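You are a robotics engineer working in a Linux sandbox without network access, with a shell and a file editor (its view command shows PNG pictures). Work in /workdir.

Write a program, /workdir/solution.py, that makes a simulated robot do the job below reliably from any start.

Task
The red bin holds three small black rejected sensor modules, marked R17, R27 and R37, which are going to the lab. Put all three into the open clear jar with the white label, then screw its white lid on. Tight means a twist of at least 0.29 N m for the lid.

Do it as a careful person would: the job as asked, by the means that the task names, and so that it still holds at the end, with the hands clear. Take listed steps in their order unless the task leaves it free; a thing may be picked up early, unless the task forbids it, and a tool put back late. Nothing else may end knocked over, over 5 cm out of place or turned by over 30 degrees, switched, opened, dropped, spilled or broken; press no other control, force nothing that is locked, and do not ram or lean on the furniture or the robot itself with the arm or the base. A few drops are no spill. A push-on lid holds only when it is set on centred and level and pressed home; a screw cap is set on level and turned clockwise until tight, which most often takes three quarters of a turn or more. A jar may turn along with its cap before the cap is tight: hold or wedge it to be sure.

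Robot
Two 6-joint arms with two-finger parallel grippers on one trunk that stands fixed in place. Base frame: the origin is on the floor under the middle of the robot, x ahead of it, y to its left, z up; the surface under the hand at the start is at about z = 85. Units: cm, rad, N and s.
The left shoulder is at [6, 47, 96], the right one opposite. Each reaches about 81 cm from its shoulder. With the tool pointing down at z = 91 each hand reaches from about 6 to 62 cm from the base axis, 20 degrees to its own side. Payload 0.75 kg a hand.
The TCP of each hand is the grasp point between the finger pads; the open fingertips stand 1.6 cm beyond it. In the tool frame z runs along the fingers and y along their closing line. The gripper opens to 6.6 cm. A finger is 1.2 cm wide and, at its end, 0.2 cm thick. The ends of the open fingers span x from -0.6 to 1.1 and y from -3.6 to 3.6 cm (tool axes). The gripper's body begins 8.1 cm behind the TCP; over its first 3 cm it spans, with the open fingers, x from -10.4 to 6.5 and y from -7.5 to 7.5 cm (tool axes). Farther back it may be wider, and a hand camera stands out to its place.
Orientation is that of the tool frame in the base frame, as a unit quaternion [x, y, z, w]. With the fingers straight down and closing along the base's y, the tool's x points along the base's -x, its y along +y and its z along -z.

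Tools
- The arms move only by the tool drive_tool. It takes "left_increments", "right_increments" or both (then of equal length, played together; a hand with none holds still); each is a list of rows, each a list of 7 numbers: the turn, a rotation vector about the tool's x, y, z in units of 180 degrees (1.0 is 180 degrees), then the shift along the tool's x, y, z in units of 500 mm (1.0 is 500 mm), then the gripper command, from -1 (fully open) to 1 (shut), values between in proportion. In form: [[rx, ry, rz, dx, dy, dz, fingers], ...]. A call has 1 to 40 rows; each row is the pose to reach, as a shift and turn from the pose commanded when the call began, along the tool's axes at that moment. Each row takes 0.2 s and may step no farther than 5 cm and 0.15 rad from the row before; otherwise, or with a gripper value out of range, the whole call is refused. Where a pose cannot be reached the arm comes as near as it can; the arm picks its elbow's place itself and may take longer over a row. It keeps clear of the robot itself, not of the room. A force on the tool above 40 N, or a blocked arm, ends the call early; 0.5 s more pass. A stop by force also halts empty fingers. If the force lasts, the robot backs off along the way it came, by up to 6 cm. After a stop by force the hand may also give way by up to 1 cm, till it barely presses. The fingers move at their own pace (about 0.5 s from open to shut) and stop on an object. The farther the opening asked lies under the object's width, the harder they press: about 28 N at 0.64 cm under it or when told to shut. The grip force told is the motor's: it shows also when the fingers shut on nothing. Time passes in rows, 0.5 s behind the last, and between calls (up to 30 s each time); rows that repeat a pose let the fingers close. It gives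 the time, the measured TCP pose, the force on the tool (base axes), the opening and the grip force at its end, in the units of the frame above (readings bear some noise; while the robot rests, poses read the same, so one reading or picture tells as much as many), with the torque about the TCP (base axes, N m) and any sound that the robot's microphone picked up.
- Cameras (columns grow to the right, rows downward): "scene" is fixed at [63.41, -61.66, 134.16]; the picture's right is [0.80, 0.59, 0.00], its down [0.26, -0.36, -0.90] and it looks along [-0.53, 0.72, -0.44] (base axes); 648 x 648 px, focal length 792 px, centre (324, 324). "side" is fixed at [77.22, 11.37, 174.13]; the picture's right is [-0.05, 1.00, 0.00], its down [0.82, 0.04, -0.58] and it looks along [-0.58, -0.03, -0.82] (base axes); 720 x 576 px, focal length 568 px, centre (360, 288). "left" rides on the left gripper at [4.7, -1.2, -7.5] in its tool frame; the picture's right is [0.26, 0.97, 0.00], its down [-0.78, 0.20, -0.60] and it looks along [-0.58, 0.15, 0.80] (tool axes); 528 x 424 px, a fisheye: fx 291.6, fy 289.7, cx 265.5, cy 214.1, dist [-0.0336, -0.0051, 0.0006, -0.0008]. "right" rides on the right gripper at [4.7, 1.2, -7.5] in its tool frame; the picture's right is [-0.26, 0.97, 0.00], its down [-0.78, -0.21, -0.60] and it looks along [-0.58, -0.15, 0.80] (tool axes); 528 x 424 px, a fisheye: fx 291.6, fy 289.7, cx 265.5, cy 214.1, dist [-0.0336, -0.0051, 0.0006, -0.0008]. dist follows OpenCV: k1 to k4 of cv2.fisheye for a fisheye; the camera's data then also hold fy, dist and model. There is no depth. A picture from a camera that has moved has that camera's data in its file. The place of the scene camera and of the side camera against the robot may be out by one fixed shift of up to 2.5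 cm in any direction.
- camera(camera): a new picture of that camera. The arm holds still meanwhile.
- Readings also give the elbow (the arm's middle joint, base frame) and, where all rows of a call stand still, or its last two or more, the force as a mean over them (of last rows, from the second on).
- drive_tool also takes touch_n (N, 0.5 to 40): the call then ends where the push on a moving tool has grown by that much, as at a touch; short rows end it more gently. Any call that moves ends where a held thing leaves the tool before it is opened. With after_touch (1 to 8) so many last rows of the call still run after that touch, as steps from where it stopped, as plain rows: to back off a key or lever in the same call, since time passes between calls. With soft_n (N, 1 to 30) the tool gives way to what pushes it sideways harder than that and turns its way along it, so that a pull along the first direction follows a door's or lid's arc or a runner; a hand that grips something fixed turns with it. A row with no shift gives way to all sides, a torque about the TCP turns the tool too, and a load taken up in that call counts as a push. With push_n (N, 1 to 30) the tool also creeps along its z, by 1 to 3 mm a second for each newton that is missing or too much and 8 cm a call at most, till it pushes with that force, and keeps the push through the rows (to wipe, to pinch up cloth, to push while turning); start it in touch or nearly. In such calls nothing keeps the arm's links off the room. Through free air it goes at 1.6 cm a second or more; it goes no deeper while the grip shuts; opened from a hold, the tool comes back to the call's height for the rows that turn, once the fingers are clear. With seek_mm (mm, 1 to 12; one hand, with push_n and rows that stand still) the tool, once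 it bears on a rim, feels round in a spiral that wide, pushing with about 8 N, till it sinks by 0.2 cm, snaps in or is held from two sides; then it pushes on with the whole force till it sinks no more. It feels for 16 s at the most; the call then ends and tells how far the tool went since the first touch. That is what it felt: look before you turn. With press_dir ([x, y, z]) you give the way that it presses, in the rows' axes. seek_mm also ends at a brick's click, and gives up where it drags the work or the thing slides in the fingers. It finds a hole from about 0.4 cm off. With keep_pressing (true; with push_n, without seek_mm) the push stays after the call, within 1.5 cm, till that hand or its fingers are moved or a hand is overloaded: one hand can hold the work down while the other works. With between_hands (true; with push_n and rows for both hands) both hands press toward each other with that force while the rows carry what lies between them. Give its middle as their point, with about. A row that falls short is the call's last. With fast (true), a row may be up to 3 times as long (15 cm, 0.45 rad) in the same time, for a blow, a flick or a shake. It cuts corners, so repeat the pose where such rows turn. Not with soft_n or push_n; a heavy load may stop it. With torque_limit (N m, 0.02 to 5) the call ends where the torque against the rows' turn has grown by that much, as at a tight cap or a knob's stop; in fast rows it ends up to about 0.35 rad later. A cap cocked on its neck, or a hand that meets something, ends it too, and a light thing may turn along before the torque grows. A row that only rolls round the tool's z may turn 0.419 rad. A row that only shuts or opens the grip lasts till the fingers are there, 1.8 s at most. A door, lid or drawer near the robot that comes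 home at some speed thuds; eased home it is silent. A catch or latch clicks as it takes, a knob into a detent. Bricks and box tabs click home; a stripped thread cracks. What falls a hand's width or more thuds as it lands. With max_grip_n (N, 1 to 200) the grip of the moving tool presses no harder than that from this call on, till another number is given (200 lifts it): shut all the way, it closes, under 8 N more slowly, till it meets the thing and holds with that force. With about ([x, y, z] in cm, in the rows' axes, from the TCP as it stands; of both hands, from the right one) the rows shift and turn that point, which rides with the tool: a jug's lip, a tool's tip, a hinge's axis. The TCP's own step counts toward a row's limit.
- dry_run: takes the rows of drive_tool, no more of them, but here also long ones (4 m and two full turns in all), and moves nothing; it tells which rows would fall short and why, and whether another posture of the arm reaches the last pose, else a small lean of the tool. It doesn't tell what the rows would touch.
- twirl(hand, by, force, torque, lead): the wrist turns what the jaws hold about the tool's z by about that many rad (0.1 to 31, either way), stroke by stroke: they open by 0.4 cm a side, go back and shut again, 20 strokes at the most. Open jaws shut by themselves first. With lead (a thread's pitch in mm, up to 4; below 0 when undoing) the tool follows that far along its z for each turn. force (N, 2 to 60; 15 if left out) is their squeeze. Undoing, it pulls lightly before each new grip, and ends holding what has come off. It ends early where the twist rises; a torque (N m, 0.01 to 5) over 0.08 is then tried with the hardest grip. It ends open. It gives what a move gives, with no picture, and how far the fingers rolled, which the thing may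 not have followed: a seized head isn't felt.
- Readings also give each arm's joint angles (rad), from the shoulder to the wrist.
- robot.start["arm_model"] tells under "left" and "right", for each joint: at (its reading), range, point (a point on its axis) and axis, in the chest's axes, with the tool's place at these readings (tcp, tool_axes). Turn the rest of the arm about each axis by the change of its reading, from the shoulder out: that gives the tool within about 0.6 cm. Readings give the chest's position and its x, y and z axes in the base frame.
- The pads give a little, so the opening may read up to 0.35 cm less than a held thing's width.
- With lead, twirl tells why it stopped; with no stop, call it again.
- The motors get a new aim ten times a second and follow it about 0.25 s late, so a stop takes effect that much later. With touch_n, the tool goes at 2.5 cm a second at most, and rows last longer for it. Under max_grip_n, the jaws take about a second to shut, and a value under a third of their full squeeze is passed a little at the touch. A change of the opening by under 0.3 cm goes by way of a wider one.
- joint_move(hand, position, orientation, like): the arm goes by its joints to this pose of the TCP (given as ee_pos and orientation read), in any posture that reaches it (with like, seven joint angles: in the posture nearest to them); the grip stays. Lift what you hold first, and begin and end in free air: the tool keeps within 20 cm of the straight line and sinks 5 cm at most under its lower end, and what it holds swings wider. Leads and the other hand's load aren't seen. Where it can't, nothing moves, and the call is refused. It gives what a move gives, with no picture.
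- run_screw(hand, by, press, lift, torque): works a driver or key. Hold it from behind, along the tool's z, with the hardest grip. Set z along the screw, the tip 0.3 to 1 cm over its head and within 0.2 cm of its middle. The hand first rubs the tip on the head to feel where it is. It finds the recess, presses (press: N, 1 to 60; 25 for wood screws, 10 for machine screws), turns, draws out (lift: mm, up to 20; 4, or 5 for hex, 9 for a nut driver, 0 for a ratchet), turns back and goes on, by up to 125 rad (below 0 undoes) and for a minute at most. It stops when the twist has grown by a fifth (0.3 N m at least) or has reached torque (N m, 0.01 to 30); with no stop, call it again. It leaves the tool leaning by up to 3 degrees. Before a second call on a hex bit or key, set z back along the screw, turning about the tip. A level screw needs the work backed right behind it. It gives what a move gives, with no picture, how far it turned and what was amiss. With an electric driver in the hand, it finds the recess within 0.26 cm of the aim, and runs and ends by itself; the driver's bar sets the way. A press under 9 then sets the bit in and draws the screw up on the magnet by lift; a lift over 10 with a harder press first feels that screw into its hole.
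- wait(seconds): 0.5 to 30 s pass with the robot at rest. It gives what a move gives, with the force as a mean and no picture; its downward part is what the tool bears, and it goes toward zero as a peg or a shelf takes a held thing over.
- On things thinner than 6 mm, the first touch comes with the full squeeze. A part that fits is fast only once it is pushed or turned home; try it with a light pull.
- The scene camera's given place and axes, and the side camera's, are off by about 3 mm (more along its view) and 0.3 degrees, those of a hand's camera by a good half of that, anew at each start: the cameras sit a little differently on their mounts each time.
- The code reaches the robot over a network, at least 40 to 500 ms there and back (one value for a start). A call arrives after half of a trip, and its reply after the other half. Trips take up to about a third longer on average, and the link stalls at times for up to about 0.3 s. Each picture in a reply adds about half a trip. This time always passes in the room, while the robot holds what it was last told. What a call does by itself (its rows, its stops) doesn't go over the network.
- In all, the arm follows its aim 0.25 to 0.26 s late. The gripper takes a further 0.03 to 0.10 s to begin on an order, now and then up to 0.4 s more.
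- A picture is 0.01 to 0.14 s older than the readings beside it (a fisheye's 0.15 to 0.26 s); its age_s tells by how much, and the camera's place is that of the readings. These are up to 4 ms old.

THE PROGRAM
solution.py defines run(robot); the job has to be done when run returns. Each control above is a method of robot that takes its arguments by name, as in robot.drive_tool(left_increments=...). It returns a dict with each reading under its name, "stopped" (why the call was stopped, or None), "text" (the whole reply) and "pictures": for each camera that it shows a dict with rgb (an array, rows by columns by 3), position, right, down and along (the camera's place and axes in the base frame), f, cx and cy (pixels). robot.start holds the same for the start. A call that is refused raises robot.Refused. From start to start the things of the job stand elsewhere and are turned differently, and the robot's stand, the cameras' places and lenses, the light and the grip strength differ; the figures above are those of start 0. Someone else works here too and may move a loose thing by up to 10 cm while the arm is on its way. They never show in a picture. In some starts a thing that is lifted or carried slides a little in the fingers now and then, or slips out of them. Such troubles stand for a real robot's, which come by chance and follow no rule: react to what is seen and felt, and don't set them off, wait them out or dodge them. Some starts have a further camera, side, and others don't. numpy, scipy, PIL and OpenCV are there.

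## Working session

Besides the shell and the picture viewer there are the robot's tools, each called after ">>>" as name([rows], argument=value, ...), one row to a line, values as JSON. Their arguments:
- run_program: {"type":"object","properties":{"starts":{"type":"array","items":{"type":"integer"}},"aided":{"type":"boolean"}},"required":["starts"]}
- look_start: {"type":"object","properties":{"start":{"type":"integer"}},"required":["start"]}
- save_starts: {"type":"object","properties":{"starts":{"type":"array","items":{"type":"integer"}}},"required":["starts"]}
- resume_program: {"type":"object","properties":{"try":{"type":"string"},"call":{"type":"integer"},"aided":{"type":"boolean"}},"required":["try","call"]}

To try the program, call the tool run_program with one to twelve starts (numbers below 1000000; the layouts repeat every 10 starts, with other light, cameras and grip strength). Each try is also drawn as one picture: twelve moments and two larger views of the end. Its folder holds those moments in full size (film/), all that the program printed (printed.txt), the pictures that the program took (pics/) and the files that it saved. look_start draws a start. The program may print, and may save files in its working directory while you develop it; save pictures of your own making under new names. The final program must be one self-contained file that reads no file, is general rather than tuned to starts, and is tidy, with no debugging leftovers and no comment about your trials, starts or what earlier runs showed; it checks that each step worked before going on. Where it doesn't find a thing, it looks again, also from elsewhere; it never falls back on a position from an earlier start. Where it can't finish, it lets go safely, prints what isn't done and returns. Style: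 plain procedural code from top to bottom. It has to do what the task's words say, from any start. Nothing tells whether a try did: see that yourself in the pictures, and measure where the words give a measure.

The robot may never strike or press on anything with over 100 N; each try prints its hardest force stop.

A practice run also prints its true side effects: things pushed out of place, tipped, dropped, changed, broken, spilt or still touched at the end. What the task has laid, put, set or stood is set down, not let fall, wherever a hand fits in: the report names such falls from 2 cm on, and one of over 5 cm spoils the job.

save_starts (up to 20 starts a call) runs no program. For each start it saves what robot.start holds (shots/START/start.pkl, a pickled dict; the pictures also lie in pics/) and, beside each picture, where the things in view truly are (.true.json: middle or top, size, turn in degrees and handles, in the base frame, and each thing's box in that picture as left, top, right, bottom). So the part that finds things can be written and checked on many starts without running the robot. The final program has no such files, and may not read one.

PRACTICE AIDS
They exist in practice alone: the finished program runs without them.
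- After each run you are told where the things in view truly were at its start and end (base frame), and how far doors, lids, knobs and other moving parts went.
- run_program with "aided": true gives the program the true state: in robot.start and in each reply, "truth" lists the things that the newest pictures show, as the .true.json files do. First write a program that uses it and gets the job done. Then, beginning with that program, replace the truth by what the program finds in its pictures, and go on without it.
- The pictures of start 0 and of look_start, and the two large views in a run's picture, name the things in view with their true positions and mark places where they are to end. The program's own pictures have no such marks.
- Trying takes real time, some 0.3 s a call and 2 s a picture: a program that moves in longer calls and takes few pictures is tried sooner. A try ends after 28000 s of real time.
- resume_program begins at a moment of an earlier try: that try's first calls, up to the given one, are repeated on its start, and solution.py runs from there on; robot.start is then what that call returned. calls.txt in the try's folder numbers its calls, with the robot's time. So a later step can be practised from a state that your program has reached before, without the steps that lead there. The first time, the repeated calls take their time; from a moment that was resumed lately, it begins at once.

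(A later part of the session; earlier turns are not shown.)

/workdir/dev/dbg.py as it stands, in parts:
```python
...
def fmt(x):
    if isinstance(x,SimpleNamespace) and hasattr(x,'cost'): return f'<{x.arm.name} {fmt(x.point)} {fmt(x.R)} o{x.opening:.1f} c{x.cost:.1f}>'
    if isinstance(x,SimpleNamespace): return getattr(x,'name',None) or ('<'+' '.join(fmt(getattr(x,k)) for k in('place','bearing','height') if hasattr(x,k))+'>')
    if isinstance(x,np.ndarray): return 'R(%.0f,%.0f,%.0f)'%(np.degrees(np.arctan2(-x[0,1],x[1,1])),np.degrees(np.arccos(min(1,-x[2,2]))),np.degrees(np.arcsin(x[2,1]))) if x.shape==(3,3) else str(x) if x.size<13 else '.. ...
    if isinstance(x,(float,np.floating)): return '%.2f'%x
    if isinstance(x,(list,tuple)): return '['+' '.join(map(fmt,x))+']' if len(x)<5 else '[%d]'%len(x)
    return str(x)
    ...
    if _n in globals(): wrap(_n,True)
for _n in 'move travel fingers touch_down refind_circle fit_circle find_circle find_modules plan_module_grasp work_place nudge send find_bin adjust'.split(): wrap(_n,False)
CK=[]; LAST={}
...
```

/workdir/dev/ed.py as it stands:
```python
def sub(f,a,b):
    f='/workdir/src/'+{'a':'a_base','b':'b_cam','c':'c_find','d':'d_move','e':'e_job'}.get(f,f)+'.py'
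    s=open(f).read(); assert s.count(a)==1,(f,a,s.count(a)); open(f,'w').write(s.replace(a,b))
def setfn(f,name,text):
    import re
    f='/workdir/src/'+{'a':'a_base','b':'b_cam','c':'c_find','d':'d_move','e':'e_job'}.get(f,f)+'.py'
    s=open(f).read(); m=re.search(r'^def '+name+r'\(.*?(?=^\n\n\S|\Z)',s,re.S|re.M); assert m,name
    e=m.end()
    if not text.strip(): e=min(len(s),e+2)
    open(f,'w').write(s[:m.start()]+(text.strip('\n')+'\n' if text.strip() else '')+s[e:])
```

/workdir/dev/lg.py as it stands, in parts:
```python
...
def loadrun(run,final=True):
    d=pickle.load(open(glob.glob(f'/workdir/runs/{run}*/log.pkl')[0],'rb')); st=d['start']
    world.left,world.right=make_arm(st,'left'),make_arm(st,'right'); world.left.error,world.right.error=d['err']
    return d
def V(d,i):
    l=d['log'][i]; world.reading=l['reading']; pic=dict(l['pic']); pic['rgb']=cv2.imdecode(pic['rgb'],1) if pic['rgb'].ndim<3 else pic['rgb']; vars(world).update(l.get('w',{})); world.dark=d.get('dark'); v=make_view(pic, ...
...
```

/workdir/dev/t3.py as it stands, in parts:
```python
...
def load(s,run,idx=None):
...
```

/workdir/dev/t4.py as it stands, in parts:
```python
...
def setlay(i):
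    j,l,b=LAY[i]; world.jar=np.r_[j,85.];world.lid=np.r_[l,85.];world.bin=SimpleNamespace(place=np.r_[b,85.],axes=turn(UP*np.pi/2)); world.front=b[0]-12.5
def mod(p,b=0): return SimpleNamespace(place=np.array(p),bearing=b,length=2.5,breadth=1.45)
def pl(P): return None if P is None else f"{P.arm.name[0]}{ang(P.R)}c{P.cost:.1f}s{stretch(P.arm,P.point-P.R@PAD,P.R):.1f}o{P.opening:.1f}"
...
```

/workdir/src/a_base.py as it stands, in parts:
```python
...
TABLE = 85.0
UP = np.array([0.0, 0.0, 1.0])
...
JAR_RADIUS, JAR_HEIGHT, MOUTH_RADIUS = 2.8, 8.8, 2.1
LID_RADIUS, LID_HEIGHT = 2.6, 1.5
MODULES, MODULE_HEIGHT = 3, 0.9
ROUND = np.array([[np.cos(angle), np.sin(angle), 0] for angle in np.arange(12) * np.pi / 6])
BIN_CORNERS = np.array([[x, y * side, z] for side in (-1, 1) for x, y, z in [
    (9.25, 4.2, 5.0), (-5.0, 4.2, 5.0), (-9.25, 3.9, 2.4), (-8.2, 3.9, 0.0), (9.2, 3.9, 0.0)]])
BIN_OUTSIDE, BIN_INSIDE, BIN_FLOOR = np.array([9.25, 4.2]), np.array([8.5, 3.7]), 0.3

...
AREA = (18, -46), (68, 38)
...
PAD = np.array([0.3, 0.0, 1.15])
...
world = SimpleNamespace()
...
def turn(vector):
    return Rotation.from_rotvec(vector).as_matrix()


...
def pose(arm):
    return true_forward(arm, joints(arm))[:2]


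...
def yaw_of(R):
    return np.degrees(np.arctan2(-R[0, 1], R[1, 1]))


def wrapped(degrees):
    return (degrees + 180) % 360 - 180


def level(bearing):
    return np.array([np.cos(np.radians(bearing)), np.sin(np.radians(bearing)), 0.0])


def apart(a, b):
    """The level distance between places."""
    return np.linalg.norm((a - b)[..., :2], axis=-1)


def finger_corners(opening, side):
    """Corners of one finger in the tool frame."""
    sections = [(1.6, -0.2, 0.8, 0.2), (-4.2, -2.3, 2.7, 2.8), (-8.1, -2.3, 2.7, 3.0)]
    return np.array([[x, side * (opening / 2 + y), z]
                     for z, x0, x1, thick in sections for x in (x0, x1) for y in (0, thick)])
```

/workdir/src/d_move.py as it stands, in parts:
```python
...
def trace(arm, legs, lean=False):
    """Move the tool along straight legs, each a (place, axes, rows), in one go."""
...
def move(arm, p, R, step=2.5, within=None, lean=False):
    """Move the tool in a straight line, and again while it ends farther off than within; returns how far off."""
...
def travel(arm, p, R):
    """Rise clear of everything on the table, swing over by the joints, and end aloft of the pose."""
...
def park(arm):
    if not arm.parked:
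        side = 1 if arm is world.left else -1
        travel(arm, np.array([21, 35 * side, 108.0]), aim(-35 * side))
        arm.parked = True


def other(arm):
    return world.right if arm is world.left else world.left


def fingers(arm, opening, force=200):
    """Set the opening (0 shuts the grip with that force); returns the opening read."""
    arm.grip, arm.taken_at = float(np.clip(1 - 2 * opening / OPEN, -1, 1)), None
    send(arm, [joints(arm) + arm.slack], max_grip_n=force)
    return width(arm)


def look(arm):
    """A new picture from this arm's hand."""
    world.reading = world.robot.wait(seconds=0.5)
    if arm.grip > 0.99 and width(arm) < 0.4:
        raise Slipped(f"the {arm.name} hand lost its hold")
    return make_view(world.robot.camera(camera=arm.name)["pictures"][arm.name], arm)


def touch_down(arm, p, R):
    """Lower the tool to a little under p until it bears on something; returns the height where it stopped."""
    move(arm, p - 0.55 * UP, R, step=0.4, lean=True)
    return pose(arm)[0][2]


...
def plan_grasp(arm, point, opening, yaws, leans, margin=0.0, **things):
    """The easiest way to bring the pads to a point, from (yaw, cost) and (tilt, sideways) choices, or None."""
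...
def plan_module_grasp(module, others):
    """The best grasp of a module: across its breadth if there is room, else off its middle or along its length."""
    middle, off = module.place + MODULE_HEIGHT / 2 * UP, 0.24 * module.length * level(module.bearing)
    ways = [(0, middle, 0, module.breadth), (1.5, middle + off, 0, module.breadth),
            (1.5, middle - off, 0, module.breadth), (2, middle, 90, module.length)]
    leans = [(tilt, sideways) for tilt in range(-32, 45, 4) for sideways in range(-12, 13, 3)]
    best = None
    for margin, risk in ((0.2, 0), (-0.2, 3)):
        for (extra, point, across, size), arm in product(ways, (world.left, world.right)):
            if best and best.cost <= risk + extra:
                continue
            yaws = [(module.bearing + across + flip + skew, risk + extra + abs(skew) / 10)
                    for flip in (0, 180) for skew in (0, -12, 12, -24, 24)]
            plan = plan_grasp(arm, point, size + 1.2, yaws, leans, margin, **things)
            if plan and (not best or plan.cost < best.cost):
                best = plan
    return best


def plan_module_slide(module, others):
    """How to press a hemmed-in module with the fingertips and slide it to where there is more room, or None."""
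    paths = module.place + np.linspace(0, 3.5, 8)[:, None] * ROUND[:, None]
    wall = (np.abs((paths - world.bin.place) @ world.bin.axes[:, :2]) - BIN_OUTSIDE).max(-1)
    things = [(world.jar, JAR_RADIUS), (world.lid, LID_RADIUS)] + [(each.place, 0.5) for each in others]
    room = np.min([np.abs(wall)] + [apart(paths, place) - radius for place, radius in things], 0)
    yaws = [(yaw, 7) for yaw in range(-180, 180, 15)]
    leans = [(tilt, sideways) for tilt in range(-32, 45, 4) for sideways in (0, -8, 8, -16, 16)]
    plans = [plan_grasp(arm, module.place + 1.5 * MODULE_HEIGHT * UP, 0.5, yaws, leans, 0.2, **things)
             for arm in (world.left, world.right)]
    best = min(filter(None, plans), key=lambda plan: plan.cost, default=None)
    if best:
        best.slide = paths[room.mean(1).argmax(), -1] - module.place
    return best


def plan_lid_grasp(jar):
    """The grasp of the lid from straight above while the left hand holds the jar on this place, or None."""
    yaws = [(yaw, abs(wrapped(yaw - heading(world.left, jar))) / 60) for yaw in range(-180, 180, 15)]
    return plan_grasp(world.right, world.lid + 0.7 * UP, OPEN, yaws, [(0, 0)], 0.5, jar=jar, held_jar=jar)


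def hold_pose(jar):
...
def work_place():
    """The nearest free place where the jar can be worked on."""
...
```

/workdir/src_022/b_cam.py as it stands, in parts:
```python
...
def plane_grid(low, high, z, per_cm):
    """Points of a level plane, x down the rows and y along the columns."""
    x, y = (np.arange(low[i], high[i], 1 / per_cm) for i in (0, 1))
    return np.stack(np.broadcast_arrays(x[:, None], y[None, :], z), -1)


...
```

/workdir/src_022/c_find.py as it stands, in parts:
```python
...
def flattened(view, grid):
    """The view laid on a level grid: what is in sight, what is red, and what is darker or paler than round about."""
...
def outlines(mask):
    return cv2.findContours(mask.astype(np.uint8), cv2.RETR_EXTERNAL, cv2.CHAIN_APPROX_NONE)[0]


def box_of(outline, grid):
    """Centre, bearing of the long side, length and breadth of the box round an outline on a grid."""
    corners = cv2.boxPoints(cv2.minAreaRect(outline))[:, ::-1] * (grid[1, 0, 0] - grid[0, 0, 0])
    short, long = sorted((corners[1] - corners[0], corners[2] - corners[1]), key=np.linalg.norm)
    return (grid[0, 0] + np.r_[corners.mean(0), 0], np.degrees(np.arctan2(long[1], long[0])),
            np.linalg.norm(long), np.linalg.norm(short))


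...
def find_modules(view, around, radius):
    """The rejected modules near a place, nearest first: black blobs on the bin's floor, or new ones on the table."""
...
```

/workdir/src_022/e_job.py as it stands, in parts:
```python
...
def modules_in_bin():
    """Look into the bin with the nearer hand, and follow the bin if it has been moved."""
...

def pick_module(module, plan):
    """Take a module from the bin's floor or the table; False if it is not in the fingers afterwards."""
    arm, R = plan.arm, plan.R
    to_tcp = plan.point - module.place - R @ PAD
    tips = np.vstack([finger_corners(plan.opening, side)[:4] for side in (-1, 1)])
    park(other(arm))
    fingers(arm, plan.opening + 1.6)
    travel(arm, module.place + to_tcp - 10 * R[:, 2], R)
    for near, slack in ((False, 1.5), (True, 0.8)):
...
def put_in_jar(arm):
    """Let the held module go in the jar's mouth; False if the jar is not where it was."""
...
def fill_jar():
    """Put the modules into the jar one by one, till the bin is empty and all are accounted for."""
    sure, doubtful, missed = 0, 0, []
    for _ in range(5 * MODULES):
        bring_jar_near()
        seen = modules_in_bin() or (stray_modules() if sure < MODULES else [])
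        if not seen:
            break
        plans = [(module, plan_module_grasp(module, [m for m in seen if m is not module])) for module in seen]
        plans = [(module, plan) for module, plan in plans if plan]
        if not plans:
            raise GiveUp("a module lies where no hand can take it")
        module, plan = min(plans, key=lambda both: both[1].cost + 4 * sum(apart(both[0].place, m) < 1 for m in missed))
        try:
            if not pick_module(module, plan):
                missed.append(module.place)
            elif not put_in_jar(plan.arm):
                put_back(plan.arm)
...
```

```bash
cd /workdir && cat > /tmp/e.py <<'EOF'
import sys; sys.path.insert(0,'/workdir/dev')
from ed import *
sub('d','''    best = None
    for margin, risk in''','''    things, best = dict(jar=world.jar, lid=world.lid, modules=others), None
    for margin, risk in''')
setfn('d','plan_module_slide','''
def plan_module_slide(module, others):
    """How to press a hemmed-in module with the fingertips and slide it to where there is more room, or None."""
    yaws = [(yaw, 7) for yaw in range(-180, 180, 15)]
    leans = [(tilt, sideways) for tilt in range(-32, 45, 4) for sideways in (0, -8, 8, -16, 16)]
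    plans = [plan_grasp(arm, module.place + 1.5 * MODULE_HEIGHT * UP, 0.5, yaws, leans, 0.2,
                        jar=world.jar, lid=world.lid, modules=others) for arm in (world.left, world.right)]
    best = min(filter(None, plans), key=lambda plan: plan.cost, default=None)
    if best:
        paths = module.place + np.linspace(0, 3.5, 8)[:, None] * ROUND[:, None]
        wall = (np.abs((paths - world.bin.place) @ world.bin.axes[:, :2]) - BIN_OUTSIDE).max(-1)
        room = [np.abs(wall), apart(paths, world.jar) - JAR_RADIUS, apart(paths, world.lid) - LID_RADIUS]
        room = np.min(room + [apart(paths, each.place) for each in others], 0)
        best.slide = paths[room.mean(1).argmax(), -1] - module.place
    return best


def plan_module(module, seen):
    """How to take this one of the modules seen, or to free it first; None if neither can be done."""
    others = [each for each in seen if each is not module]
    return plan_module_grasp(module, others) or plan_module_slide(module, others)
''')
setfn('e','pick_module','''
def close_in(module, plan):
    """Bring the fingertips near a module, looking twice on the way; where the tool is to end, or None if it is gone."""
    arm, R = plan.arm, plan.R
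    to_tcp = plan.point - module.place - R @ PAD
    tips = np.vstack([finger_corners(plan.opening, side)[:4] for side in (-1, 1)])
    park(other(arm))
    fingers(arm, max(4.2, plan.opening + 1.6))
    travel(arm, module.place + to_tcp - 10 * R[:, 2], R)
    for near, slack in ((False, 1.5), (True, 0.8)):
        if near:
            move(arm, module.place + to_tcp - 4.5 * R[:, 2], R, step=1.5, within=0.25)
        seen = find_modules(look(arm), module.place, 6)
        if not seen or apart(seen[0].place, module.place) > slack:
            return None
        module = seen[0]
    fingers(arm, plan.opening)
    p = np.r_[(module.place + to_tcp)[:2], plan.point[2] - MODULE_HEIGHT / 2 - (tips @ R[2]).min()]
    move(arm, p - 1.4 * R[:, 2], R, step=1, within=0.12)
    return p


def pick_module(module, plan):
    """Take a module from the bin's floor or the table, or slide it free; whether it is in the fingers afterwards."""
    arm, R, p = plan.arm, plan.R, close_in(module, plan)
    if p is None:
        return False
    floor = touch_down(arm, p, R)
    if plan.slide is not None:
        p = p + plan.slide
        move(arm, p - 0.55 * UP, R, step=0.3, lean=True)
        move(arm, pose(arm)[0] + 1.2 * UP, R)
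    elif floor < p[2] + 0.55:
        # Fingers that lean sideways stay on the floor, so that the upper one does not pass over the module.
        if abs(R[2, 1]) < 0.08:
            move(arm, np.r_[p[:2], floor + 0.1], R)
        if 0.5 < fingers(arm, 0, 14) < 3:
            arm.taken_at = p, R
        else:
            fingers(arm, plan.opening)
    move(arm, p + 0.5 * UP - 6 * R[:, 2], R, step=1)
    return arm.taken_at is not None
''')
sub('e','''        plans = [(module, plan_module_grasp(module, [m for m in seen if m is not module])) for module in seen]
''','''        plans = [(module, plan_module(module, seen)) for module in seen]
''')
EOF
python /tmp/e.py
cat >> dev/dbg.py <<'EOF'
def resume(robot,run,t):
    d=_pk.load(open(f'/workdir/runs/{run}/log.pkl','rb')); ck=[c for c in d['ck'] if abs(c[0]-t)<.3][0]
    vars(world).update(_pk.loads(ck[2])); world.robot,world.reading=robot,robot.start
EOF
sed -i "s/^for _n in 'move travel fingers touch_down refind_circle fit_circle find_circle find_modules plan_module_grasp /for _n in 'move travel fingers touch_down refind_circle fit_circle find_circle find_modules plan_module /" dev/dbg.py
sed -i "s/hasattr(x,'cost'): return f'<{x.arm.name} {fmt(x.point)} {fmt(x.R)} o{x.opening:.1f} c{x.cost:.1f}>'/hasattr(x,'cost'): return f'<{x.arm.name} {fmt(x.point)} {fmt(x.R)} o{x.opening:.1f} c{x.cost:.1f} {x.slide}>'/" dev/dbg.py
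cat > dev/x2.py <<'EOF'
def _run(robot):
    resume(robot,'022_start20',424.4)
    for i in range(3):
        seen=modules_in_bin()
        if not seen: break
        if pick_module(seen[0],plan_module(seen[0],seen)): put_in_jar(world.left if world.left.taken_at else world.right); break
EOF
dev/mk x2; cd dev; cat > t7.py <<'EOF'
from t4 import *
rng=np.random.default_rng(0)
for i in (0,1,4,6):
    setlay(i); world.jar=work_place(); C=[]; t=time.time()
    print(i,[pl(plan_module(m,[m])) for m in (mod(world.bin.place+[.8,7.6,.3]),mod(world.bin.place+[2.4,8.1,.3]),mod(world.bin.place+[-2.4,8.1,.3]),mod(world.bin.place+[0,-7.5,.3]),mod(world.bin.place+[3.1,0,.3],90))])
    for k in range(30):
        b=rng.uniform(0,180); ex=1.3*abs(level(b))+.75*abs(level(b+90)); p=world.bin.place+rng.uniform(-1,1,3)*(np.array([3.9,8.9,0])-ex)+[0,0,.3]
        m=mod(p,b); P=plan_module(m,[m]); C.append(P.cost*(1 if P.slide is None else -1) if P else 99)
    print(i,np.sort(C).round(0).astype(int),(time.time()-t)/30)
EOF
python t7.py
```

```text
0 ['l(-90,20,0)c9.0s57.7o0.5', None, None, 'r(90,0,0)c5.6s56.5o3.7', 'l(-0,20,0)c6.5s54.9o3.7']
0 [-12  -9   1   1   1   1   2   3   3   4   4   4   4   4   4   4   5   5   5   5   6   6   6   7   7   7   8   9  10  99] 2.4121456940968833
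1 [None, None, None, 'l(-90,44,0)c10.4s58.3o0.5', 'l(-0,28,0)c7.8s58.8o3.7']
1 [-11 -11 -10 -10 -10  -9  -9  -8  -8   3   4   4   6   6   6   7   7   7   7   8   8   9  10  10  10  11  12  12  99  99] 1.9544308662414551
4 ['l(-90,20,0)c8.7s56.3o0.5', None, None, 'l(-90,20,0)c8.5s56.1o0.5', 'l(-0,20,0)c6.4s52.7o3.7']
4 [-9 -8 -8  0  1  1  1  1  2  2  3  3  3  3  3  3  3  3  4  4  5  5  6  6  6  7  7  8 11 11] 1.6847609202067058
6 ['l(-90,20,0)c8.6s48.9o0.5', None, None, 'l(90,0,0)c6.3s53.1o3.7', 'l(-0,20,0)c6.4s45.3o3.7']
6 [-8 -8 -7  0  1  1  1  1  2  2  2  2  2  2  2  3  3  4  4  4  5  5  5  6  6  6  7  8 11 99] 1.363399624824524
```

>>> resume_program(try="022_start20", call=151, aided=true)

```text
start 20: the program ran to its end; ended at 423 s after 4 calls; force stops 0; side effects: none; picture: runs/024_start20/film.png
truly, at the start (base frame, cm): rejected sensor module middle [41.1, 7.6, 85.7], turned -90.0 degrees; nozzle tip jar middle [43.5, -12.0, 89.4], turned -2.0 degrees; rejected sensor module middle [41.2, 3.6, 85.7], turned -90.0 degrees; rejected sensor module middle [41.3, -0.4, 85.7], turned -90.0 degrees; lid middle [35.0, -29.0, 85.7], turned -90.0 degrees; red reject bin middle [41.2, 3.0, 87.5], turned -90.0 degrees; hex key middle [53.2, -21.0, 85.2], turned -70.0 degrees; foam swab middle [59.5, -17.3, 85.4], turned -75.0 degrees; green module tray middle [56.0, -36.0, 85.4], turned -90.0 degrees; sensor module middle [60.0, -30.6, 85.7], turned -90.0 degrees; sensor module middle [60.0, -34.2, 85.7], turned -90.0 degrees; top drawer middle [39.4, 9.6, 70.6], slid to 0.0 (shut 0.0, open 38.0); sensor module middle [60.0, -37.8, 85.7], turned -90.0 degrees
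truly, at the end (base frame, cm): rejected sensor module middle [42.1, 10.5, 85.7], turned -92.0 degrees; nozzle tip jar middle [32.4, -16.2, 89.4], turned 0.0 degrees; rejected sensor module middle [33.2, -16.6, 85.8], turned 39.0 degrees; rejected sensor module middle [32.3, -17.2, 87.0], turned -141.0 degrees; red reject bin middle [41.2, 3.0, 87.5], turned -90.0 degrees; lid middle [35.0, -29.0, 85.7], turned -90.0 degrees; top drawer middle [39.4, 9.6, 70.6], slid to 0.0 (shut 0.0, open 38.0); hex key middle [53.2, -21.0, 85.2], turned -70.0 degrees; foam swab middle [59.5, -17.3, 85.4], turned -75.0 degrees; black shim plate middle [62.9, 27.2, 85.1], turned -90.0 degrees; sensor module middle [52.0, -48.1, 85.7], turned -90.0 degrees; sensor module middle [52.0, -51.7, 85.7], turned -90.0 degrees; green module tray middle [56.0, -36.0, 85.4], turned -90.0 degrees; sensor module middle [60.0, -30.6, 85.7], turned -90.0 degrees; sensor module middle [56.0, -48.1, 85.7], turned -90.0 degrees
truly, parts that move: top drawer slides from 0 (shut) to 380 (open) mm: 0 at the start, 0 to 0 on the way, 0 at the end; middle drawer slides from 0 (shut) to 380 (open) mm: 0 at the start, 0 to 0 on the way, 0 at the end
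Traceback (most recent call last):
  File "solution.py", line 1369, in run
    try: _run(robot)
         ~~~~^^^^^^^
  File "solution.py", line 1380, in _run
    if pick_module(seen[0],plan_module(seen[0],seen)): put_in_jar(world.left if world.left.taken_at else world.right); break
       ~~~~~~~~~~~^^^^^^^^^^^^^^^^^^^^^^^^^^^^^^^^^^^
  File "solution.py", line 1335, in g
    try: r=f(*a,**k)
           ~^^^^^^^^
  File "solution.py", line 1057, in pick_module
    arm, R, p = plan.arm, plan.R, close_in(module, plan)
                ^^^^^^^^
AttributeError: 'NoneType' object has no attribute 'arm'
```

```bash
cd /workdir && cat > /tmp/e.py <<'EOF'
import sys; sys.path.insert(0,'/workdir/dev')
from ed import *
setfn('d','plan_module_slide','''
def plan_module_slide(module, others):
    """How to press a hemmed-in module with the fingertips and slide it to where there is more room, or None."""
    paths = module.place + np.linspace(0, 3.5, 8)[:, None] * ROUND[:, None]
    wall = (np.abs((paths - world.bin.place) @ world.bin.axes[:, :2]) - BIN_OUTSIDE).max(-1)
    room = [np.abs(wall), apart(paths, world.jar) - JAR_RADIUS, apart(paths, world.lid) - LID_RADIUS]
    way = ROUND[np.min(room + [apart(paths, each.place) for each in others], 0).mean(1).argmax()]
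    point = module.place + 1.5 * MODULE_HEIGHT * UP + 0.2 * way
    leans = [(tilt, sideways) for tilt in range(-28, 50, 7) for sideways in range(-24, 25, 8)]
    for margin, risk in ((0.0, 7), (-0.5, 10), (-1.0, 13)):
        plans = [plan_grasp(arm, point, 0.3, [(yaw, risk) for yaw in range(-180, 180, 15)], leans, margin,
                            jar=world.jar, lid=world.lid, modules=others) for arm in (world.left, world.right)]
        if any(plans):
            best = min(filter(None, plans), key=lambda plan: plan.cost)
            best.slide = 3.5 * way
            return best
    return None
''')
EOF
python /tmp/e.py; dev/mk x2; cd dev; python t7.py
```

```text
0 ['l(-90,14,0)c8.3s56.4o0.3', 'l(-105,21,0)c12.1s57.2o0.3', 'l(-75,21,0)c11.6s56.8o0.3', 'r(90,0,0)c5.6s56.5o3.7', 'l(-0,20,0)c6.5s54.9o3.7']
0 [-9 -9 -8  1  1  1  1  2  3  3  4  4  4  4  4  4  4  5  5  5  5  6  6  6  7  7  7  8  9 10] 1.2278924067815145
1 ['l(-92,21,16)c13.1s58.6o0.3', 'l(45,35,0)c13.7s59.4o0.3', 'l(-0,0,0)c13.8s57.0o0.3', 'r(-0,14,0)c9.3s59.4o0.3', 'l(-0,28,0)c7.8s58.8o3.7']
1 [-14 -11 -10 -10  -9  -9  -9  -9  -8  -8  -8   3   4   4   6   6   6   7   7   7   7   8   8   9  10  10  10  11  12  12] 1.0201975504557292
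4 ['l(-90,14,0)c8.3s55.2o0.3', 'l(-105,21,0)c11.8s55.7o0.3', 'l(-75,21,0)c11.5s55.3o0.3', 'l(-45,14,0)c7.7s56.0o0.3', 'l(-0,20,0)c6.4s52.7o3.7']
4 [-8 -8 -7  0  1  1  1  1  2  2  3  3  3  3  3  3  3  3  4  4  5  5  6  6  6  7  7  8 11 11] 0.8938783963521322
6 ['l(-90,14,0)c8.3s47.9o0.3', 'l(-105,21,0)c11.8s48.3o0.3', 'l(-75,21,0)c11.5s47.9o0.3', 'l(90,0,0)c6.3s53.1o3.7', 'l(-0,20,0)c6.4s45.3o3.7']
6 [-8 -8 -8 -7  0  1  1  1  1  2  2  2  2  2  2  2  3  3  4  4  4  5  5  5  6  6  6  7  8 11] 1.020507264137268
```

>>> resume_program(try="022_start20", call=151, aided=true)

```text
start 20: the program ran to its end; ended at 553 s after 58 calls; force stops 0; side effects: none; picture: runs/025_start20/film.png
truly, at the start (base frame, cm): rejected sensor module middle [41.1, 7.6, 85.7], turned -90.0 degrees; nozzle tip jar middle [43.5, -12.0, 89.4], turned -2.0 degrees; rejected sensor module middle [41.2, 3.6, 85.7], turned -90.0 degrees; rejected sensor module middle [41.3, -0.4, 85.7], turned -90.0 degrees; lid middle [35.0, -29.0, 85.7], turned -90.0 degrees; red reject bin middle [41.2, 3.0, 87.5], turned -90.0 degrees; hex key middle [53.2, -21.0, 85.2], turned -70.0 degrees; foam swab middle [59.5, -17.3, 85.4], turned -75.0 degrees; green module tray middle [56.0, -36.0, 85.4], turned -90.0 degrees; sensor module middle [60.0, -30.6, 85.7], turned -90.0 degrees; sensor module middle [60.0, -34.2, 85.7], turned -90.0 degrees; top drawer middle [39.4, 9.6, 70.6], slid to 0.0 (shut 0.0, open 38.0); sensor module middle [60.0, -37.8, 85.7], turned -90.0 degrees
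truly, at the end (base frame, cm): rejected sensor module middle [42.2, 10.5, 85.7], turned -92.0 degrees; nozzle tip jar middle [32.4, -16.2, 89.4], turned 0.0 degrees; rejected sensor module middle [33.2, -16.6, 85.8], turned 39.0 degrees; rejected sensor module middle [32.3, -17.2, 87.0], turned -141.0 degrees; red reject bin middle [41.2, 3.0, 87.5], turned -90.0 degrees; top drawer middle [39.4, 9.6, 70.6], slid to 0.0 (shut 0.0, open 38.0); lid middle [35.0, -29.0, 85.7], turned -90.0 degrees; hex key middle [53.2, -21.0, 85.2], turned -70.0 degrees; black shim plate middle [62.9, 27.2, 85.1], turned -90.0 degrees; foam swab middle [59.5, -17.3, 85.4], turned -75.0 degrees; middle drawer middle [38.8, 9.7, 53.3], slid to 0.0 (shut 0.0, open 38.0); sensor module middle [60.0, -30.6, 85.7], turned -90.0 degrees; green module tray middle [56.0, -36.0, 85.4], turned -90.0 degrees; sensor module middle [56.0, -48.1, 85.7], turned -90.0 degrees; sensor module middle [60.0, -34.2, 85.7], turned -90.0 degrees
truly, parts that move: top drawer slides from 0 (shut) to 380 (open) mm: 0 at the start, 0 to 0 on the way, 0 at the end; middle drawer slides from 0 (shut) to 380 (open) mm: 0 at the start, 0 to 0 on the way, 0 at the end
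```

```bash
cd /workdir && SKIP="plan_grasp" dev/tr 025_start20 modules_in_bin | cut -c1-170
```

```text
 418.3 modules_in_bin
 418.3 look_down left [41.55 2.95] 360.00 24
 419.4 fingers left 6.60 = 6.60 
 421.4 travel left [ 41.56 5.2 101.45] R(-0,10,-8) = None -> [ 0.04 -0.08 -0.36]
 422.6 TRUTH mod [42.1, 10.5, 85.7] -92.0 0
 422.6 TRUTH jar [32.4, -16.2, 89.4] 0.0 0
 422.6 TRUTH mod [33.2, -16.6, 85.8] 39.0 180
 422.6 TRUTH mod [32.3, -17.2, 87.0] -141.0 85
 422.6 TRUTH bin [41.2, 3.0, 87.5] -90.0 0
 422.6 TRUTH lid [35.0, -29.0, 85.7] -90.0 0
 422.6 view 0 left
 422.6 look_down = <>
 422.6 find_modules <> [41.55 2.95] 12 = [<[42.3 10.78 85.3 ] 0.00>] 
 422.6 modules_in_bin = [<[42.3 10.78 85.3 ] 0.00>]
 422.6 plan_module <[42.3 10.78 85.3 ] 0.00> = <left [42.3 10.58 86.65] R(-90,14,0) o0.3 c8.3 [-0. -3.5 0. ]> 
 422.6 pick_module <[42.3 10.78 85.3 ] 0.00> <left [42.3 10.58 86.65] R(-90,14,0) o0.3 c8.3 [-0. -3.5 0. ]>
 422.6 close_in <[42.3 10.78 85.3 ] 0.00> <left [42.3 10.58 86.65] R(-90,14,0) o0.3 c8.3 [-0. -3.5 0. ]>
 426.5 fingers left 4.20 = 4.21 
 433.8 travel left [42.3 7.59 97.4 ] R(-90,14,0) = None -> [-1.36 1.52 1.03]
 435.1 view 1 left
 435.1 find_modules <> [42.3 10.78 85.3 ] 6 = [<[42.23 10.7 85.3 ] 0.00>] 
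 438.4 move left [42.23 8.85 92.06] R(-90,14,0) = 0.18 -> [-0.08 -0. 0.16]
 439.7 view 2 left
 439.7 find_modules <> [42.23 10.7 85.3 ] 6 = [<[42.27 10.63 85.3 ] 0.00>] 
 441.7 fingers left 0.30 = 0.23 
 445.8 move left [42.27 9.53 89.16] R(-90,14,0) = 0.12 -> [-0.02 -0.07 -0.1 ]
 445.8 close_in = [42.27 9.86 87.8 ]
 448.1 move left [42.27 9.86 87.25] R(-90,14,0) = 0.62 -> [ 0.07 -0.09 0.61]
 448.1 touch_down left [42.27 9.86 87.8 ] R(-90,14,0) = 87.86 -> [ 0.07 -0.09 0.06]
 451.9 move left [42.27 6.36 87.25] R(-90,14,0) = 0.42 -> [0.1 0.1 0.4]
 453.6 move left [42.37 6.46 88.85] R(-90,14,0) = 0.19 -> [0. 0.02 0.19]
 456.4 move left [42.27 4.91 94.12] R(-90,14,0) = 1.54 -> [-0.82 0.94 -0.89]
 456.4 pick_module = False
 456.4 modules_in_bin
 456.4 look_down left [41.55 2.95] 360.00 24
 457.7 fingers left 6.60 = 6.62 
 459.9 move left [39.45 8.12 98.13] R(-90,14,-0) = 0.36 -> [0.03 0.05 0.35]
 467.4 travel left [ 41.56 5.2 101.45] R(-0,10,-8) = None -> [ 0. 0.1 -0.1]
 468.7 view 3 left
 468.7 look_down = <>
 468.7 find_modules <> [41.55 2.95] 12 = [<[42.33 10.69 85.3 ] 176.05>] 
 468.7 modules_in_bin = [<[42.33 10.69 85.3 ] 176.05>]
 468.7 plan_module <[42.33 10.69 85.3 ] 176.05> = <left [42.33 10.49 86.65] R(-90,14,0) o0.3 c8.3 [-0. -3.5 0. ]> 
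 468.7 pick_module <[42.33 10.69 85.3 ] 176.05> <left [42.33 10.49 86.65] R(-90,14,0) o0.3 c8.3 [-0. -3.5 0. ]>
 468.7 close_in <[42.33 10.69 85.3 ] 176.05> <left [42.33 10.49 86.65] R(-90,14,0) o0.3 c8.3 [-0. -3.5 0. ]>
 472.4 fingers left 4.20 = 4.19 
 479.9 travel left [42.33 7.51 97.4 ] R(-90,14,0) = None -> [-1.5 1.58 1.12]
 481.1 view 4 left
 481.1 find_modules <> [42.33 10.69 85.3 ] 6 = [<[42.3 10.66 85.3 ] 0.00>] 
 484.5 move left [42.3 8.8 92.06] R(-90,14,0) = 0.22 -> [-0.02 0.05 -0.21]
 485.7 view 5 left
 485.7 find_modules <> [42.3 10.66 85.3 ] 6 = [<[42.3 10.66 85.3 ] 0.00>] 
 487.9 fingers left 0.30 = 0.20 
 495.3 move left [42.3 9.55 89.16] R(-90,14,0) = 0.27 -> [ 0.08 -0.14 0.21]
 495.3 close_in = [42.3 9.89 87.8 ]
 497.9 move left [42.3 9.89 87.25] R(-90,14,0) = 0.60 -> [ 0.11 -0. 0.59]
 497.9 touch_down left [42.3 9.89 87.8 ] R(-90,14,0) = 87.84 -> [ 0.11 -0. 0.04]
 501.6 move left [42.3 6.39 87.25] R(-90,14,0) = 0.26 -> [-0.08 0.09 0.23]
 503.4 move left [42.22 6.48 88.68] R(-90,14,0) = 0.49 -> [-0.09 0.16 -0.46]
 506.4 move left [42.3 4.94 94.12] R(-90,14,0) = 1.54 -> [-0.91 0.92 -0.85]
 506.4 pick_module = False
 506.4 modules_in_bin
 506.4 look_down left [41.55 2.95] 360.00 24
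 507.7 fingers left 6.60 = 6.61 
 509.9 move left [39.44 8.13 98.13] R(-90,14,-0) = 0.82 -> [-0.12 0.06 0.81]
 517.3 travel left [ 41.56 5.2 101.45] R(-0,10,-8) = None -> [0.14 0.13 0.3 ]
 518.5 view 6 left
 518.5 look_down = <>
 518.5 find_modules <> [41.55 2.95] 12 = [<[42.34 10.7 85.3 ] 0.00>] 
 518.5 modules_in_bin = [<[42.34 10.7 85.3 ] 0.00>]
 518.5 plan_module <[42.34 10.7 85.3 ] 0.00> = <left [42.34 10.5 86.65] R(-90,14,0) o0.3 c8.3 [-0. -3.5 0. ]> 
 518.5 pick_module <[42.34 10.7 85.3 ] 0.00> <left [42.34 10.5 86.65] R(-90,14,0) o0.3 c8.3 [-0. -3.5 0. ]>
 518.5 close_in <[42.34 10.7 85.3 ] 0.00> <left [42.34 10.5 86.65] R(-90,14,0) o0.3 c8.3 [-0. -3.5 0. ]>
 522.2 fingers left 4.20 = 4.21 
 529.4 travel left [42.34 7.52 97.4 ] R(-90,14,0) = None -> [-1.62 1.63 1.02]
 530.6 view 7 left
 530.6 find_modules <> [42.34 10.7 85.3 ] 6 = [<[42.3 10.7 85.3] 0.00>] 
 534.1 move left [42.3 8.85 92.06] R(-90,14,0) = 0.11 -> [ 0.04 -0.07 -0.08]
 535.4 view 8 left
 535.4 find_modules <> [42.3 10.7 85.3] 6 = [<[42.3 10.63 85.3 ] 0.00>] 
 537.5 fingers left 0.30 = 0.18 
 541.4 move left [42.3 9.53 89.16] R(-90,14,0) = 0.14 -> [-0.1 0.08 -0.06]
 541.4 close_in = [42.3 9.86 87.8 ]
 543.7 move left [42.3 9.86 87.25] R(-90,14,0) = 0.61 -> [ 0.1 -0.2 0.57]
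 543.7 touch_down left [42.3 9.86 87.8 ] R(-90,14,0) = 87.82 -> [ 0.1 -0.2 0.02]
 547.5 move left [42.3 6.36 87.25] R(-90,14,0) = 0.40 -> [ 0.18 -0.04 0.36]
 549.5 move left [42.48 6.32 88.81] R(-90,14,0) = 0.20 -> [ 0.17 -0.05 0.08]
 552.4 move left [42.3 4.91 94.12] R(-90,14,0) = 1.49 -> [-0.92 0.88 0.77]
 552.4 pick_module = False
```

```bash
cd /workdir && cat > /tmp/e.py <<'EOF'
import sys; sys.path.insert(0,'/workdir/dev')
from ed import *
sub('d','point = module.place + 1.5 * MODULE_HEIGHT * UP + 0.2 * way','point = module.place + 1.5 * MODULE_HEIGHT * UP - 0.1 * way')
sub('a','np.array([8.5, 3.7])','np.array([8.75, 3.7])')
sub('e','''        p = p + plan.slide
        move(arm, p - 0.55 * UP, R, step=0.3, lean=True)
''','''        trace(arm, [(p - 0.9 * UP, R, 3), (p - 0.9 * UP + plan.slide, R, 14)], lean=True)
        p = p + plan.slide
''')
EOF
python /tmp/e.py; dev/mk x2
```

```text
(no output)
```

>>> resume_program(try="022_start20", call=151, aided=true)

```text
start 20: the program ran to its end; ended at 560 s after 65 calls; force stops 0; side effects: none; picture: runs/026_start20/film.png
truly, at the start (base frame, cm): rejected sensor module middle [41.1, 7.6, 85.7], turned -90.0 degrees; nozzle tip jar middle [43.5, -12.0, 89.4], turned -2.0 degrees; rejected sensor module middle [41.2, 3.6, 85.7], turned -90.0 degrees; rejected sensor module middle [41.3, -0.4, 85.7], turned -90.0 degrees; lid middle [35.0, -29.0, 85.7], turned -90.0 degrees; red reject bin middle [41.2, 3.0, 87.5], turned -90.0 degrees; hex key middle [53.2, -21.0, 85.2], turned -70.0 degrees; foam swab middle [59.5, -17.3, 85.4], turned -75.0 degrees; green module tray middle [56.0, -36.0, 85.4], turned -90.0 degrees; sensor module middle [60.0, -30.6, 85.7], turned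 -90.0 degrees; sensor module middle [60.0, -34.2, 85.7], turned -90.0 degrees; top drawer middle [39.4, 9.6, 70.6], slid to 0.0 (shut 0.0, open 38.0); sensor module middle [60.0, -37.8, 85.7], turned -90.0 degrees
truly, at the end (base frame, cm): rejected sensor module middle [41.3, 8.4, 85.7], turned -91.0 degrees; nozzle tip jar middle [32.4, -16.2, 89.4], turned 0.0 degrees; rejected sensor module middle [33.2, -16.6, 85.8], turned 39.0 degrees; rejected sensor module middle [32.3, -17.2, 87.0], turned -141.0 degrees; red reject bin middle [40.2, 1.8, 87.5], turned -89.0 degrees; top drawer middle [39.4, 9.6, 70.6], slid to 0.0 (shut 0.0, open 38.0); lid middle [35.0, -29.0, 85.7], turned -90.0 degrees; black shim plate middle [62.9, 27.2, 85.1], turned -90.0 degrees; hex key middle [53.2, -21.0, 85.2], turned -70.0 degrees; foam swab middle [59.5, -17.3, 85.4], turned -75.0 degrees; middle drawer middle [38.8, 9.7, 53.3], slid to 0.0 (shut 0.0, open 38.0); green module tray middle [56.0, -36.0, 85.4], turned -90.0 degrees; sensor module middle [60.0, -30.6, 85.7], turned -90.0 degrees; sensor module middle [56.0, -48.1, 85.7], turned -90.0 degrees
truly, parts that move: top drawer slides from 0 (shut) to 380 (open) mm: 0 at the start, 0 to 0 on the way, 0 at the end; middle drawer slides from 0 (shut) to 380 (open) mm: 0 at the start, 0 to 0 on the way, 0 at the end
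```

```bash
cd /workdir && SKIP="plan_grasp|travel|view|fingers|look_down|modules_in_bin" dev/tr 026_start20 modules_in_bin | cut -c1-170
```

```text
 422.8 TRUTH mod [42.1, 10.5, 85.7] -92.0 0
 422.8 TRUTH jar [32.4, -16.2, 89.4] 0.0 0
 422.8 TRUTH mod [33.2, -16.6, 85.8] 39.0 180
 422.8 TRUTH mod [32.3, -17.2, 87.0] -141.0 85
 422.8 TRUTH bin [41.2, 3.0, 87.5] -90.0 0
 422.8 TRUTH lid [35.0, -29.0, 85.7] -90.0 0
 422.8 find_modules <> [41.55 2.95] 12 = [<[42.3 10.78 85.3 ] 0.00>] 
 422.8 plan_module <[42.3 10.78 85.3 ] 0.00> = <left [42.3 10.88 86.65] R(-90,21,0) o0.3 c9.1 [-0. -3.5 0. ]> 
 422.8 pick_module <[42.3 10.78 85.3 ] 0.00> <left [42.3 10.88 86.65] R(-90,21,0) o0.3 c9.1 [-0. -3.5 0. ]>
 422.8 close_in <[42.3 10.78 85.3 ] 0.00> <left [42.3 10.88 86.65] R(-90,21,0) o0.3 c9.1 [-0. -3.5 0. ]>
 435.9 find_modules <> [42.3 10.78 85.3 ] 6 = [<[42.27 10.7 85.3 ] 0.00>] 
 444.5 move left [42.27 8.5 91.82] R(-90,21,0) = 0.85 -> [ 0.04 0.07 -0.85]
 445.8 find_modules <> [42.27 10.7 85.3 ] 6 = [<[42.37 10.66 85.3 ] 177.88>] 
 453.9 move left [42.37 9.57 89.07] R(-90,21,0) = 0.12 -> [-0.05 0.02 -0.1 ]
 453.9 close_in = [42.37 10.07 87.77]
 456.4 move left [42.37 10.07 87.22] R(-90,21,0) = 0.66 -> [ 0.07 -0.25 0.6 ]
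 456.4 touch_down left [42.37 10.07 87.77] R(-90,21,0) = 87.82 -> [ 0.07 -0.25 0.05]
 462.9 move left [42.51 6.37 89.91] R(-90,21,0) = 1.54 -> [-0.59 0.54 1.32]
 465.4 move left [42.37 4.42 93.87] R(-90,21,0) = 3.21 -> [-2.05 2.25 -1.03]
 465.4 pick_module = False
 469.5 move left [38.52 8.77 98.08] R(-89,19,0) = 1.27 -> [ 0.1 0.02 -1.26]
 478.7 TRUTH mod [42.2, 10.1, 85.7] -92.0 0
 478.7 find_modules <> [41.55 2.95] 12 = [<[42.45 10.28 85.3 ] 180.00>] 
 478.7 plan_module <[42.45 10.28 85.3 ] 180.00> = <left [42.5 10.36 86.65] R(-90,7,0) o0.3 c7.8 [-1.75 -3.03 0. ]> 
 478.7 pick_module <[42.45 10.28 85.3 ] 180.00> <left [42.5 10.36 86.65] R(-90,7,0) o0.3 c7.8 [-1.75 -3.03 0. ]>
 478.7 close_in <[42.45 10.28 85.3 ] 180.00> <left [42.5 10.36 86.65] R(-90,7,0) o0.3 c7.8 [-1.75 -3.03 0. ]>
 491.1 find_modules <> [42.45 10.28 85.3 ] 6 = [<[42.41 10.24 85.3 ] 0.00>] 
 496.5 move left [42.46 9.34 92.22] R(-90,7,0) = 0.04 -> [-0. 0.01 -0.04]
 497.8 find_modules <> [42.41 10.24 85.3 ] 6 = [<[42.45 10.13 85.3 ] 0.00>] 
 505.7 move left [42.5 9.61 89.2 ] R(-90,7,0) = 0.06 -> [ 0.04 -0.04 0. ]
 505.7 close_in = [42.5 9.78 87.81]
 508.1 move left [42.5 9.78 87.26] R(-90,7,0) = 0.56 -> [ 0.15 -0.12 0.52]
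 508.1 touch_down left [42.5 9.78 87.81] R(-90,7,0) = 87.79 -> [ 0.15 -0.12 -0.03]
 514.6 move left [41.45 7.12 89.05] R(-90,7,0) = 0.21 -> [0.07 0.04 0.19]
 517.4 move left [40.75 6.02 94.27] R(-90,7,0) = 0.44 -> [ 0.07 -0.08 -0.43]
 517.4 pick_module = False
 520.7 move left [40.27 6.59 98.12] R(-90,7,-0) = 0.35 -> [ 0.03 -0.01 0.34]
 529.1 TRUTH mod [41.1, 7.5, 85.7] -91.0 0
 529.1 TRUTH bin [40.2, 0.8, 87.5] -89.0 0
 529.1 find_modules <> [41.55 2.95] 12 = [<[41.23 7.7 85.3 ] 0.00>] 
 529.1 plan_module <[41.23 7.7 85.3 ] 0.00> = <left [41.23 7.7 85.75] R(-0,0,0) o2.6 c0.5 None> 
 529.1 pick_module <[41.23 7.7 85.3 ] 0.00> <left [41.23 7.7 85.75] R(-0,0,0) o2.6 c0.5 None>
 529.1 close_in <[41.23 7.7 85.3 ] 0.00> <left [41.23 7.7 85.75] R(-0,0,0) o2.6 c0.5 None>
 535.1 find_modules <> [41.23 7.7 85.3 ] 6 = [<[41.23 7.74 85.3 ] 0.00>] 
 544.2 move left [41.53 7.74 91.4 ] R(-0,0,0) = 0.20 -> [-0.02 -0.05 0.2 ]
 545.4 find_modules <> [41.23 7.74 85.3 ] 6 = [<[41.34 7.7 85.3 ] 0.00>] 
 555.2 move left [41.64 7.7 88.3 ] R(-0,0,0) = 0.15 -> [ 0.02 -0.01 -0.15]
 555.2 close_in = [41.64 7.7 86.9 ]
 557.5 move left [41.64 7.7 86.35] R(-0,0,0) = 1.53 -> [ 0.13 -0.14 1.52]
 557.5 touch_down left [41.64 7.7 86.9 ] R(-0,0,0) = 87.87 -> [ 0.13 -0.14 0.97]
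 560.3 move left [41.64 7.7 93.4 ] R(-0,0,0) = 0.40 -> [-0.08 0.16 0.36]
 560.3 pick_module = False
```

```bash
cd /workdir && cat > /tmp/e.py <<'EOF'
import sys; sys.path.insert(0,'/workdir/dev')
from ed import *
setfn('c','find_bin','''
def find_bin(views, near=None):
    """The red bin's place and axes (x toward its high end) by its outline in the views, or None.

    With near, the fit starts from that bin, so that one view of a part of it is enough.
    """
    per_cm = 8
    grid = plane_grid(*AREA, TABLE, per_cm)
    flats = [flattened(view, grid) for view in views]
    red, seen = sum(flat.red * 1 for flat in flats), sum(flat.visible * 1 for flat in flats)
    outline = max(outlines(red > 0.6 * seen), key=cv2.contourArea, default=None)
    if outline is None or cv2.contourArea(outline) < 70 * per_cm ** 2:
        return None
    sums = [(view, np.where(flat.red, 1, -1.0 * flat.visible)) for view, flat in zip(views, flats) if flat.red.any()]

    def mismatch(guess):
        corners = np.r_[guess[:2], TABLE] + BIN_CORNERS @ turn(UP * guess[2] / 6).T
        total = 0
        for view, agree in sums:
            shadow = view.p + (corners - view.p) * (TABLE - view.p[2]) / (corners[:, 2:] - view.p[2])
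            hull = cv2.convexHull(((shadow - grid[0, 0])[:, 1::-1] * per_cm * 16).astype(np.int32))
            inside = cv2.fillConvexPoly(np.zeros(agree.shape, np.uint8), hull, 1, shift=4)
            total -= cv2.mean(agree, inside)[0] * cv2.countNonZero(inside)
        return total

    centre, bearing, _, _ = box_of(outline, grid)
    guesses = [(near.place, yaw_of(near.axes))] if near else [(centre, bearing), (centre, bearing + 180)]
    starts = [np.r_[place[:2], 6 * np.radians(yaw)] for place, yaw in guesses]
    best = min((minimize(mismatch, start, method="Nelder-Mead", options=dict(
        initial_simplex=start + np.r_[np.zeros((1, 3)), np.eye(3)], xatol=0.02, fatol=5)) for start in starts),
        key=lambda fit: fit.fun).x
    return SimpleNamespace(place=np.r_[best[:2], TABLE], axes=turn(UP * best[2] / 6))
''')
EOF
python /tmp/e.py; cd dev; cat > t8.py <<'EOF'
from lg import *
import re
for run in sorted(glob.glob('/workdir/runs/022*'))+['/workdir/runs/026_start20']:
    run=run.split('/')[-1]; d=loadrun(run); tr=open(f'/workdir/runs/{run}/trace.txt').read().split('\n'); T={}; cur=None
    for l in tr:
        m=re.search(r'TRUTH bin \[(.*?), (.*?), .*?\] (\S+)',l)
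        if m: cur=np.array([float(x) for x in m.groups()])
        m=re.search(r' view (\d+)',l)
        if m: T[int(m[1])]=cur
    out=[]
    for i,l in enumerate(d['log']):
        if l['tag'].endswith('look_down') and T[i] is not None:
            v=V(d,i); b0=world.bin; b=find_bin([v],b0)
            if not out: out.append('survey %s'%(b0.place[:2]-T[i][:2]))
            out.append(f"{v.arm.name[0]}{b.place[:2]-T[i][:2]}{wrapped(yaw_of(b.axes)-T[i][2]-180):.0f}" if b else None)
    print(run,*out[:6])
EOF
python t8.py
```

```text
022_start20 survey [ 0.35 -0.05] l[0.24 0.27]0 l[0.3  0.36]1 l[0.16 0.28]2 l[0.22 0.27]0 l[4.81 0.89]-177
022_start21 survey [-0.02 -0.5 ] l[ 0.34 -0.43]-0 l[ 0.41 -0.5 ]-1 l[ 0.23 -0.44]-2 l[ 0.26 -0.36]-1 l[ 0.21 -0.51]-0
022_start22 survey [0.35 0.35] l[0.27 0.48]1 l[0.28 0.35]2 l[0.25 0.53]2 l[0.19 0.5 ]2 l[0.27 0.51]0
022_start23 survey [ 0.11 -0.16] l[-0.07  0.05]0 l[ 0.05 -0.  ]0 l[0.14 0.01]0 l[ 0.2  -0.09]-0
022_start24 survey [-0.3 -0. ] l[-0.3 -0. ]0 l[-0.24  0.15]0 l[-0.33  0.26]0 l[-0.1  -0.01]-0
022_start25 survey [ 0.43 -0.04] l[0.42 0.12]0 l[0.33 0.2 ]0 l[0.31 0.04]0 l[0.28 0.13]1
022_start26 survey [-0.66  0.61] l[-0.56  0.61]1 l[-0.55  0.57]2 l[-0.49  0.45]0 l[-0.58  0.51]2
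022_start27 survey [-0.27 -0.21] l[-0.17 -0.1 ]1 l[ 0.02 -0.16]0 l[ 0.12 -0.36]0 l[ 0.01 -0.26]0
022_start28 survey [-0.68  0.66] l[-0.57  0.75]1 l[-0.51  0.74]2 l[-0.56  0.71]2 l[-0.57  0.71]2
022_start29 survey [-0.05  0.07] l[-0.12  0.34]1 l[-0.08  0.29]1 l[-0.07  0.3 ]0 l[-0.   0.3]-0
022_start30 survey [ 0.3  -0.18] l[0.05 0.14]0 l[0.05 0.15]0 l[0.12 0.17]-0 l[0.22 0.24]2
022_start31 survey [-0.1  -0.44] l[ 0.24 -0.5 ]-1 l[ 0.34 -0.53]-1 l[ 0.16 -0.49]-2 l[ 0.31 -0.58]-0 l[ 0.17 -0.43]-2
026_start20 survey [ 0.35 -0.05] l[0.23 0.35]1 l[0.36 0.2 ]0 l[0.26 0.25]2
```

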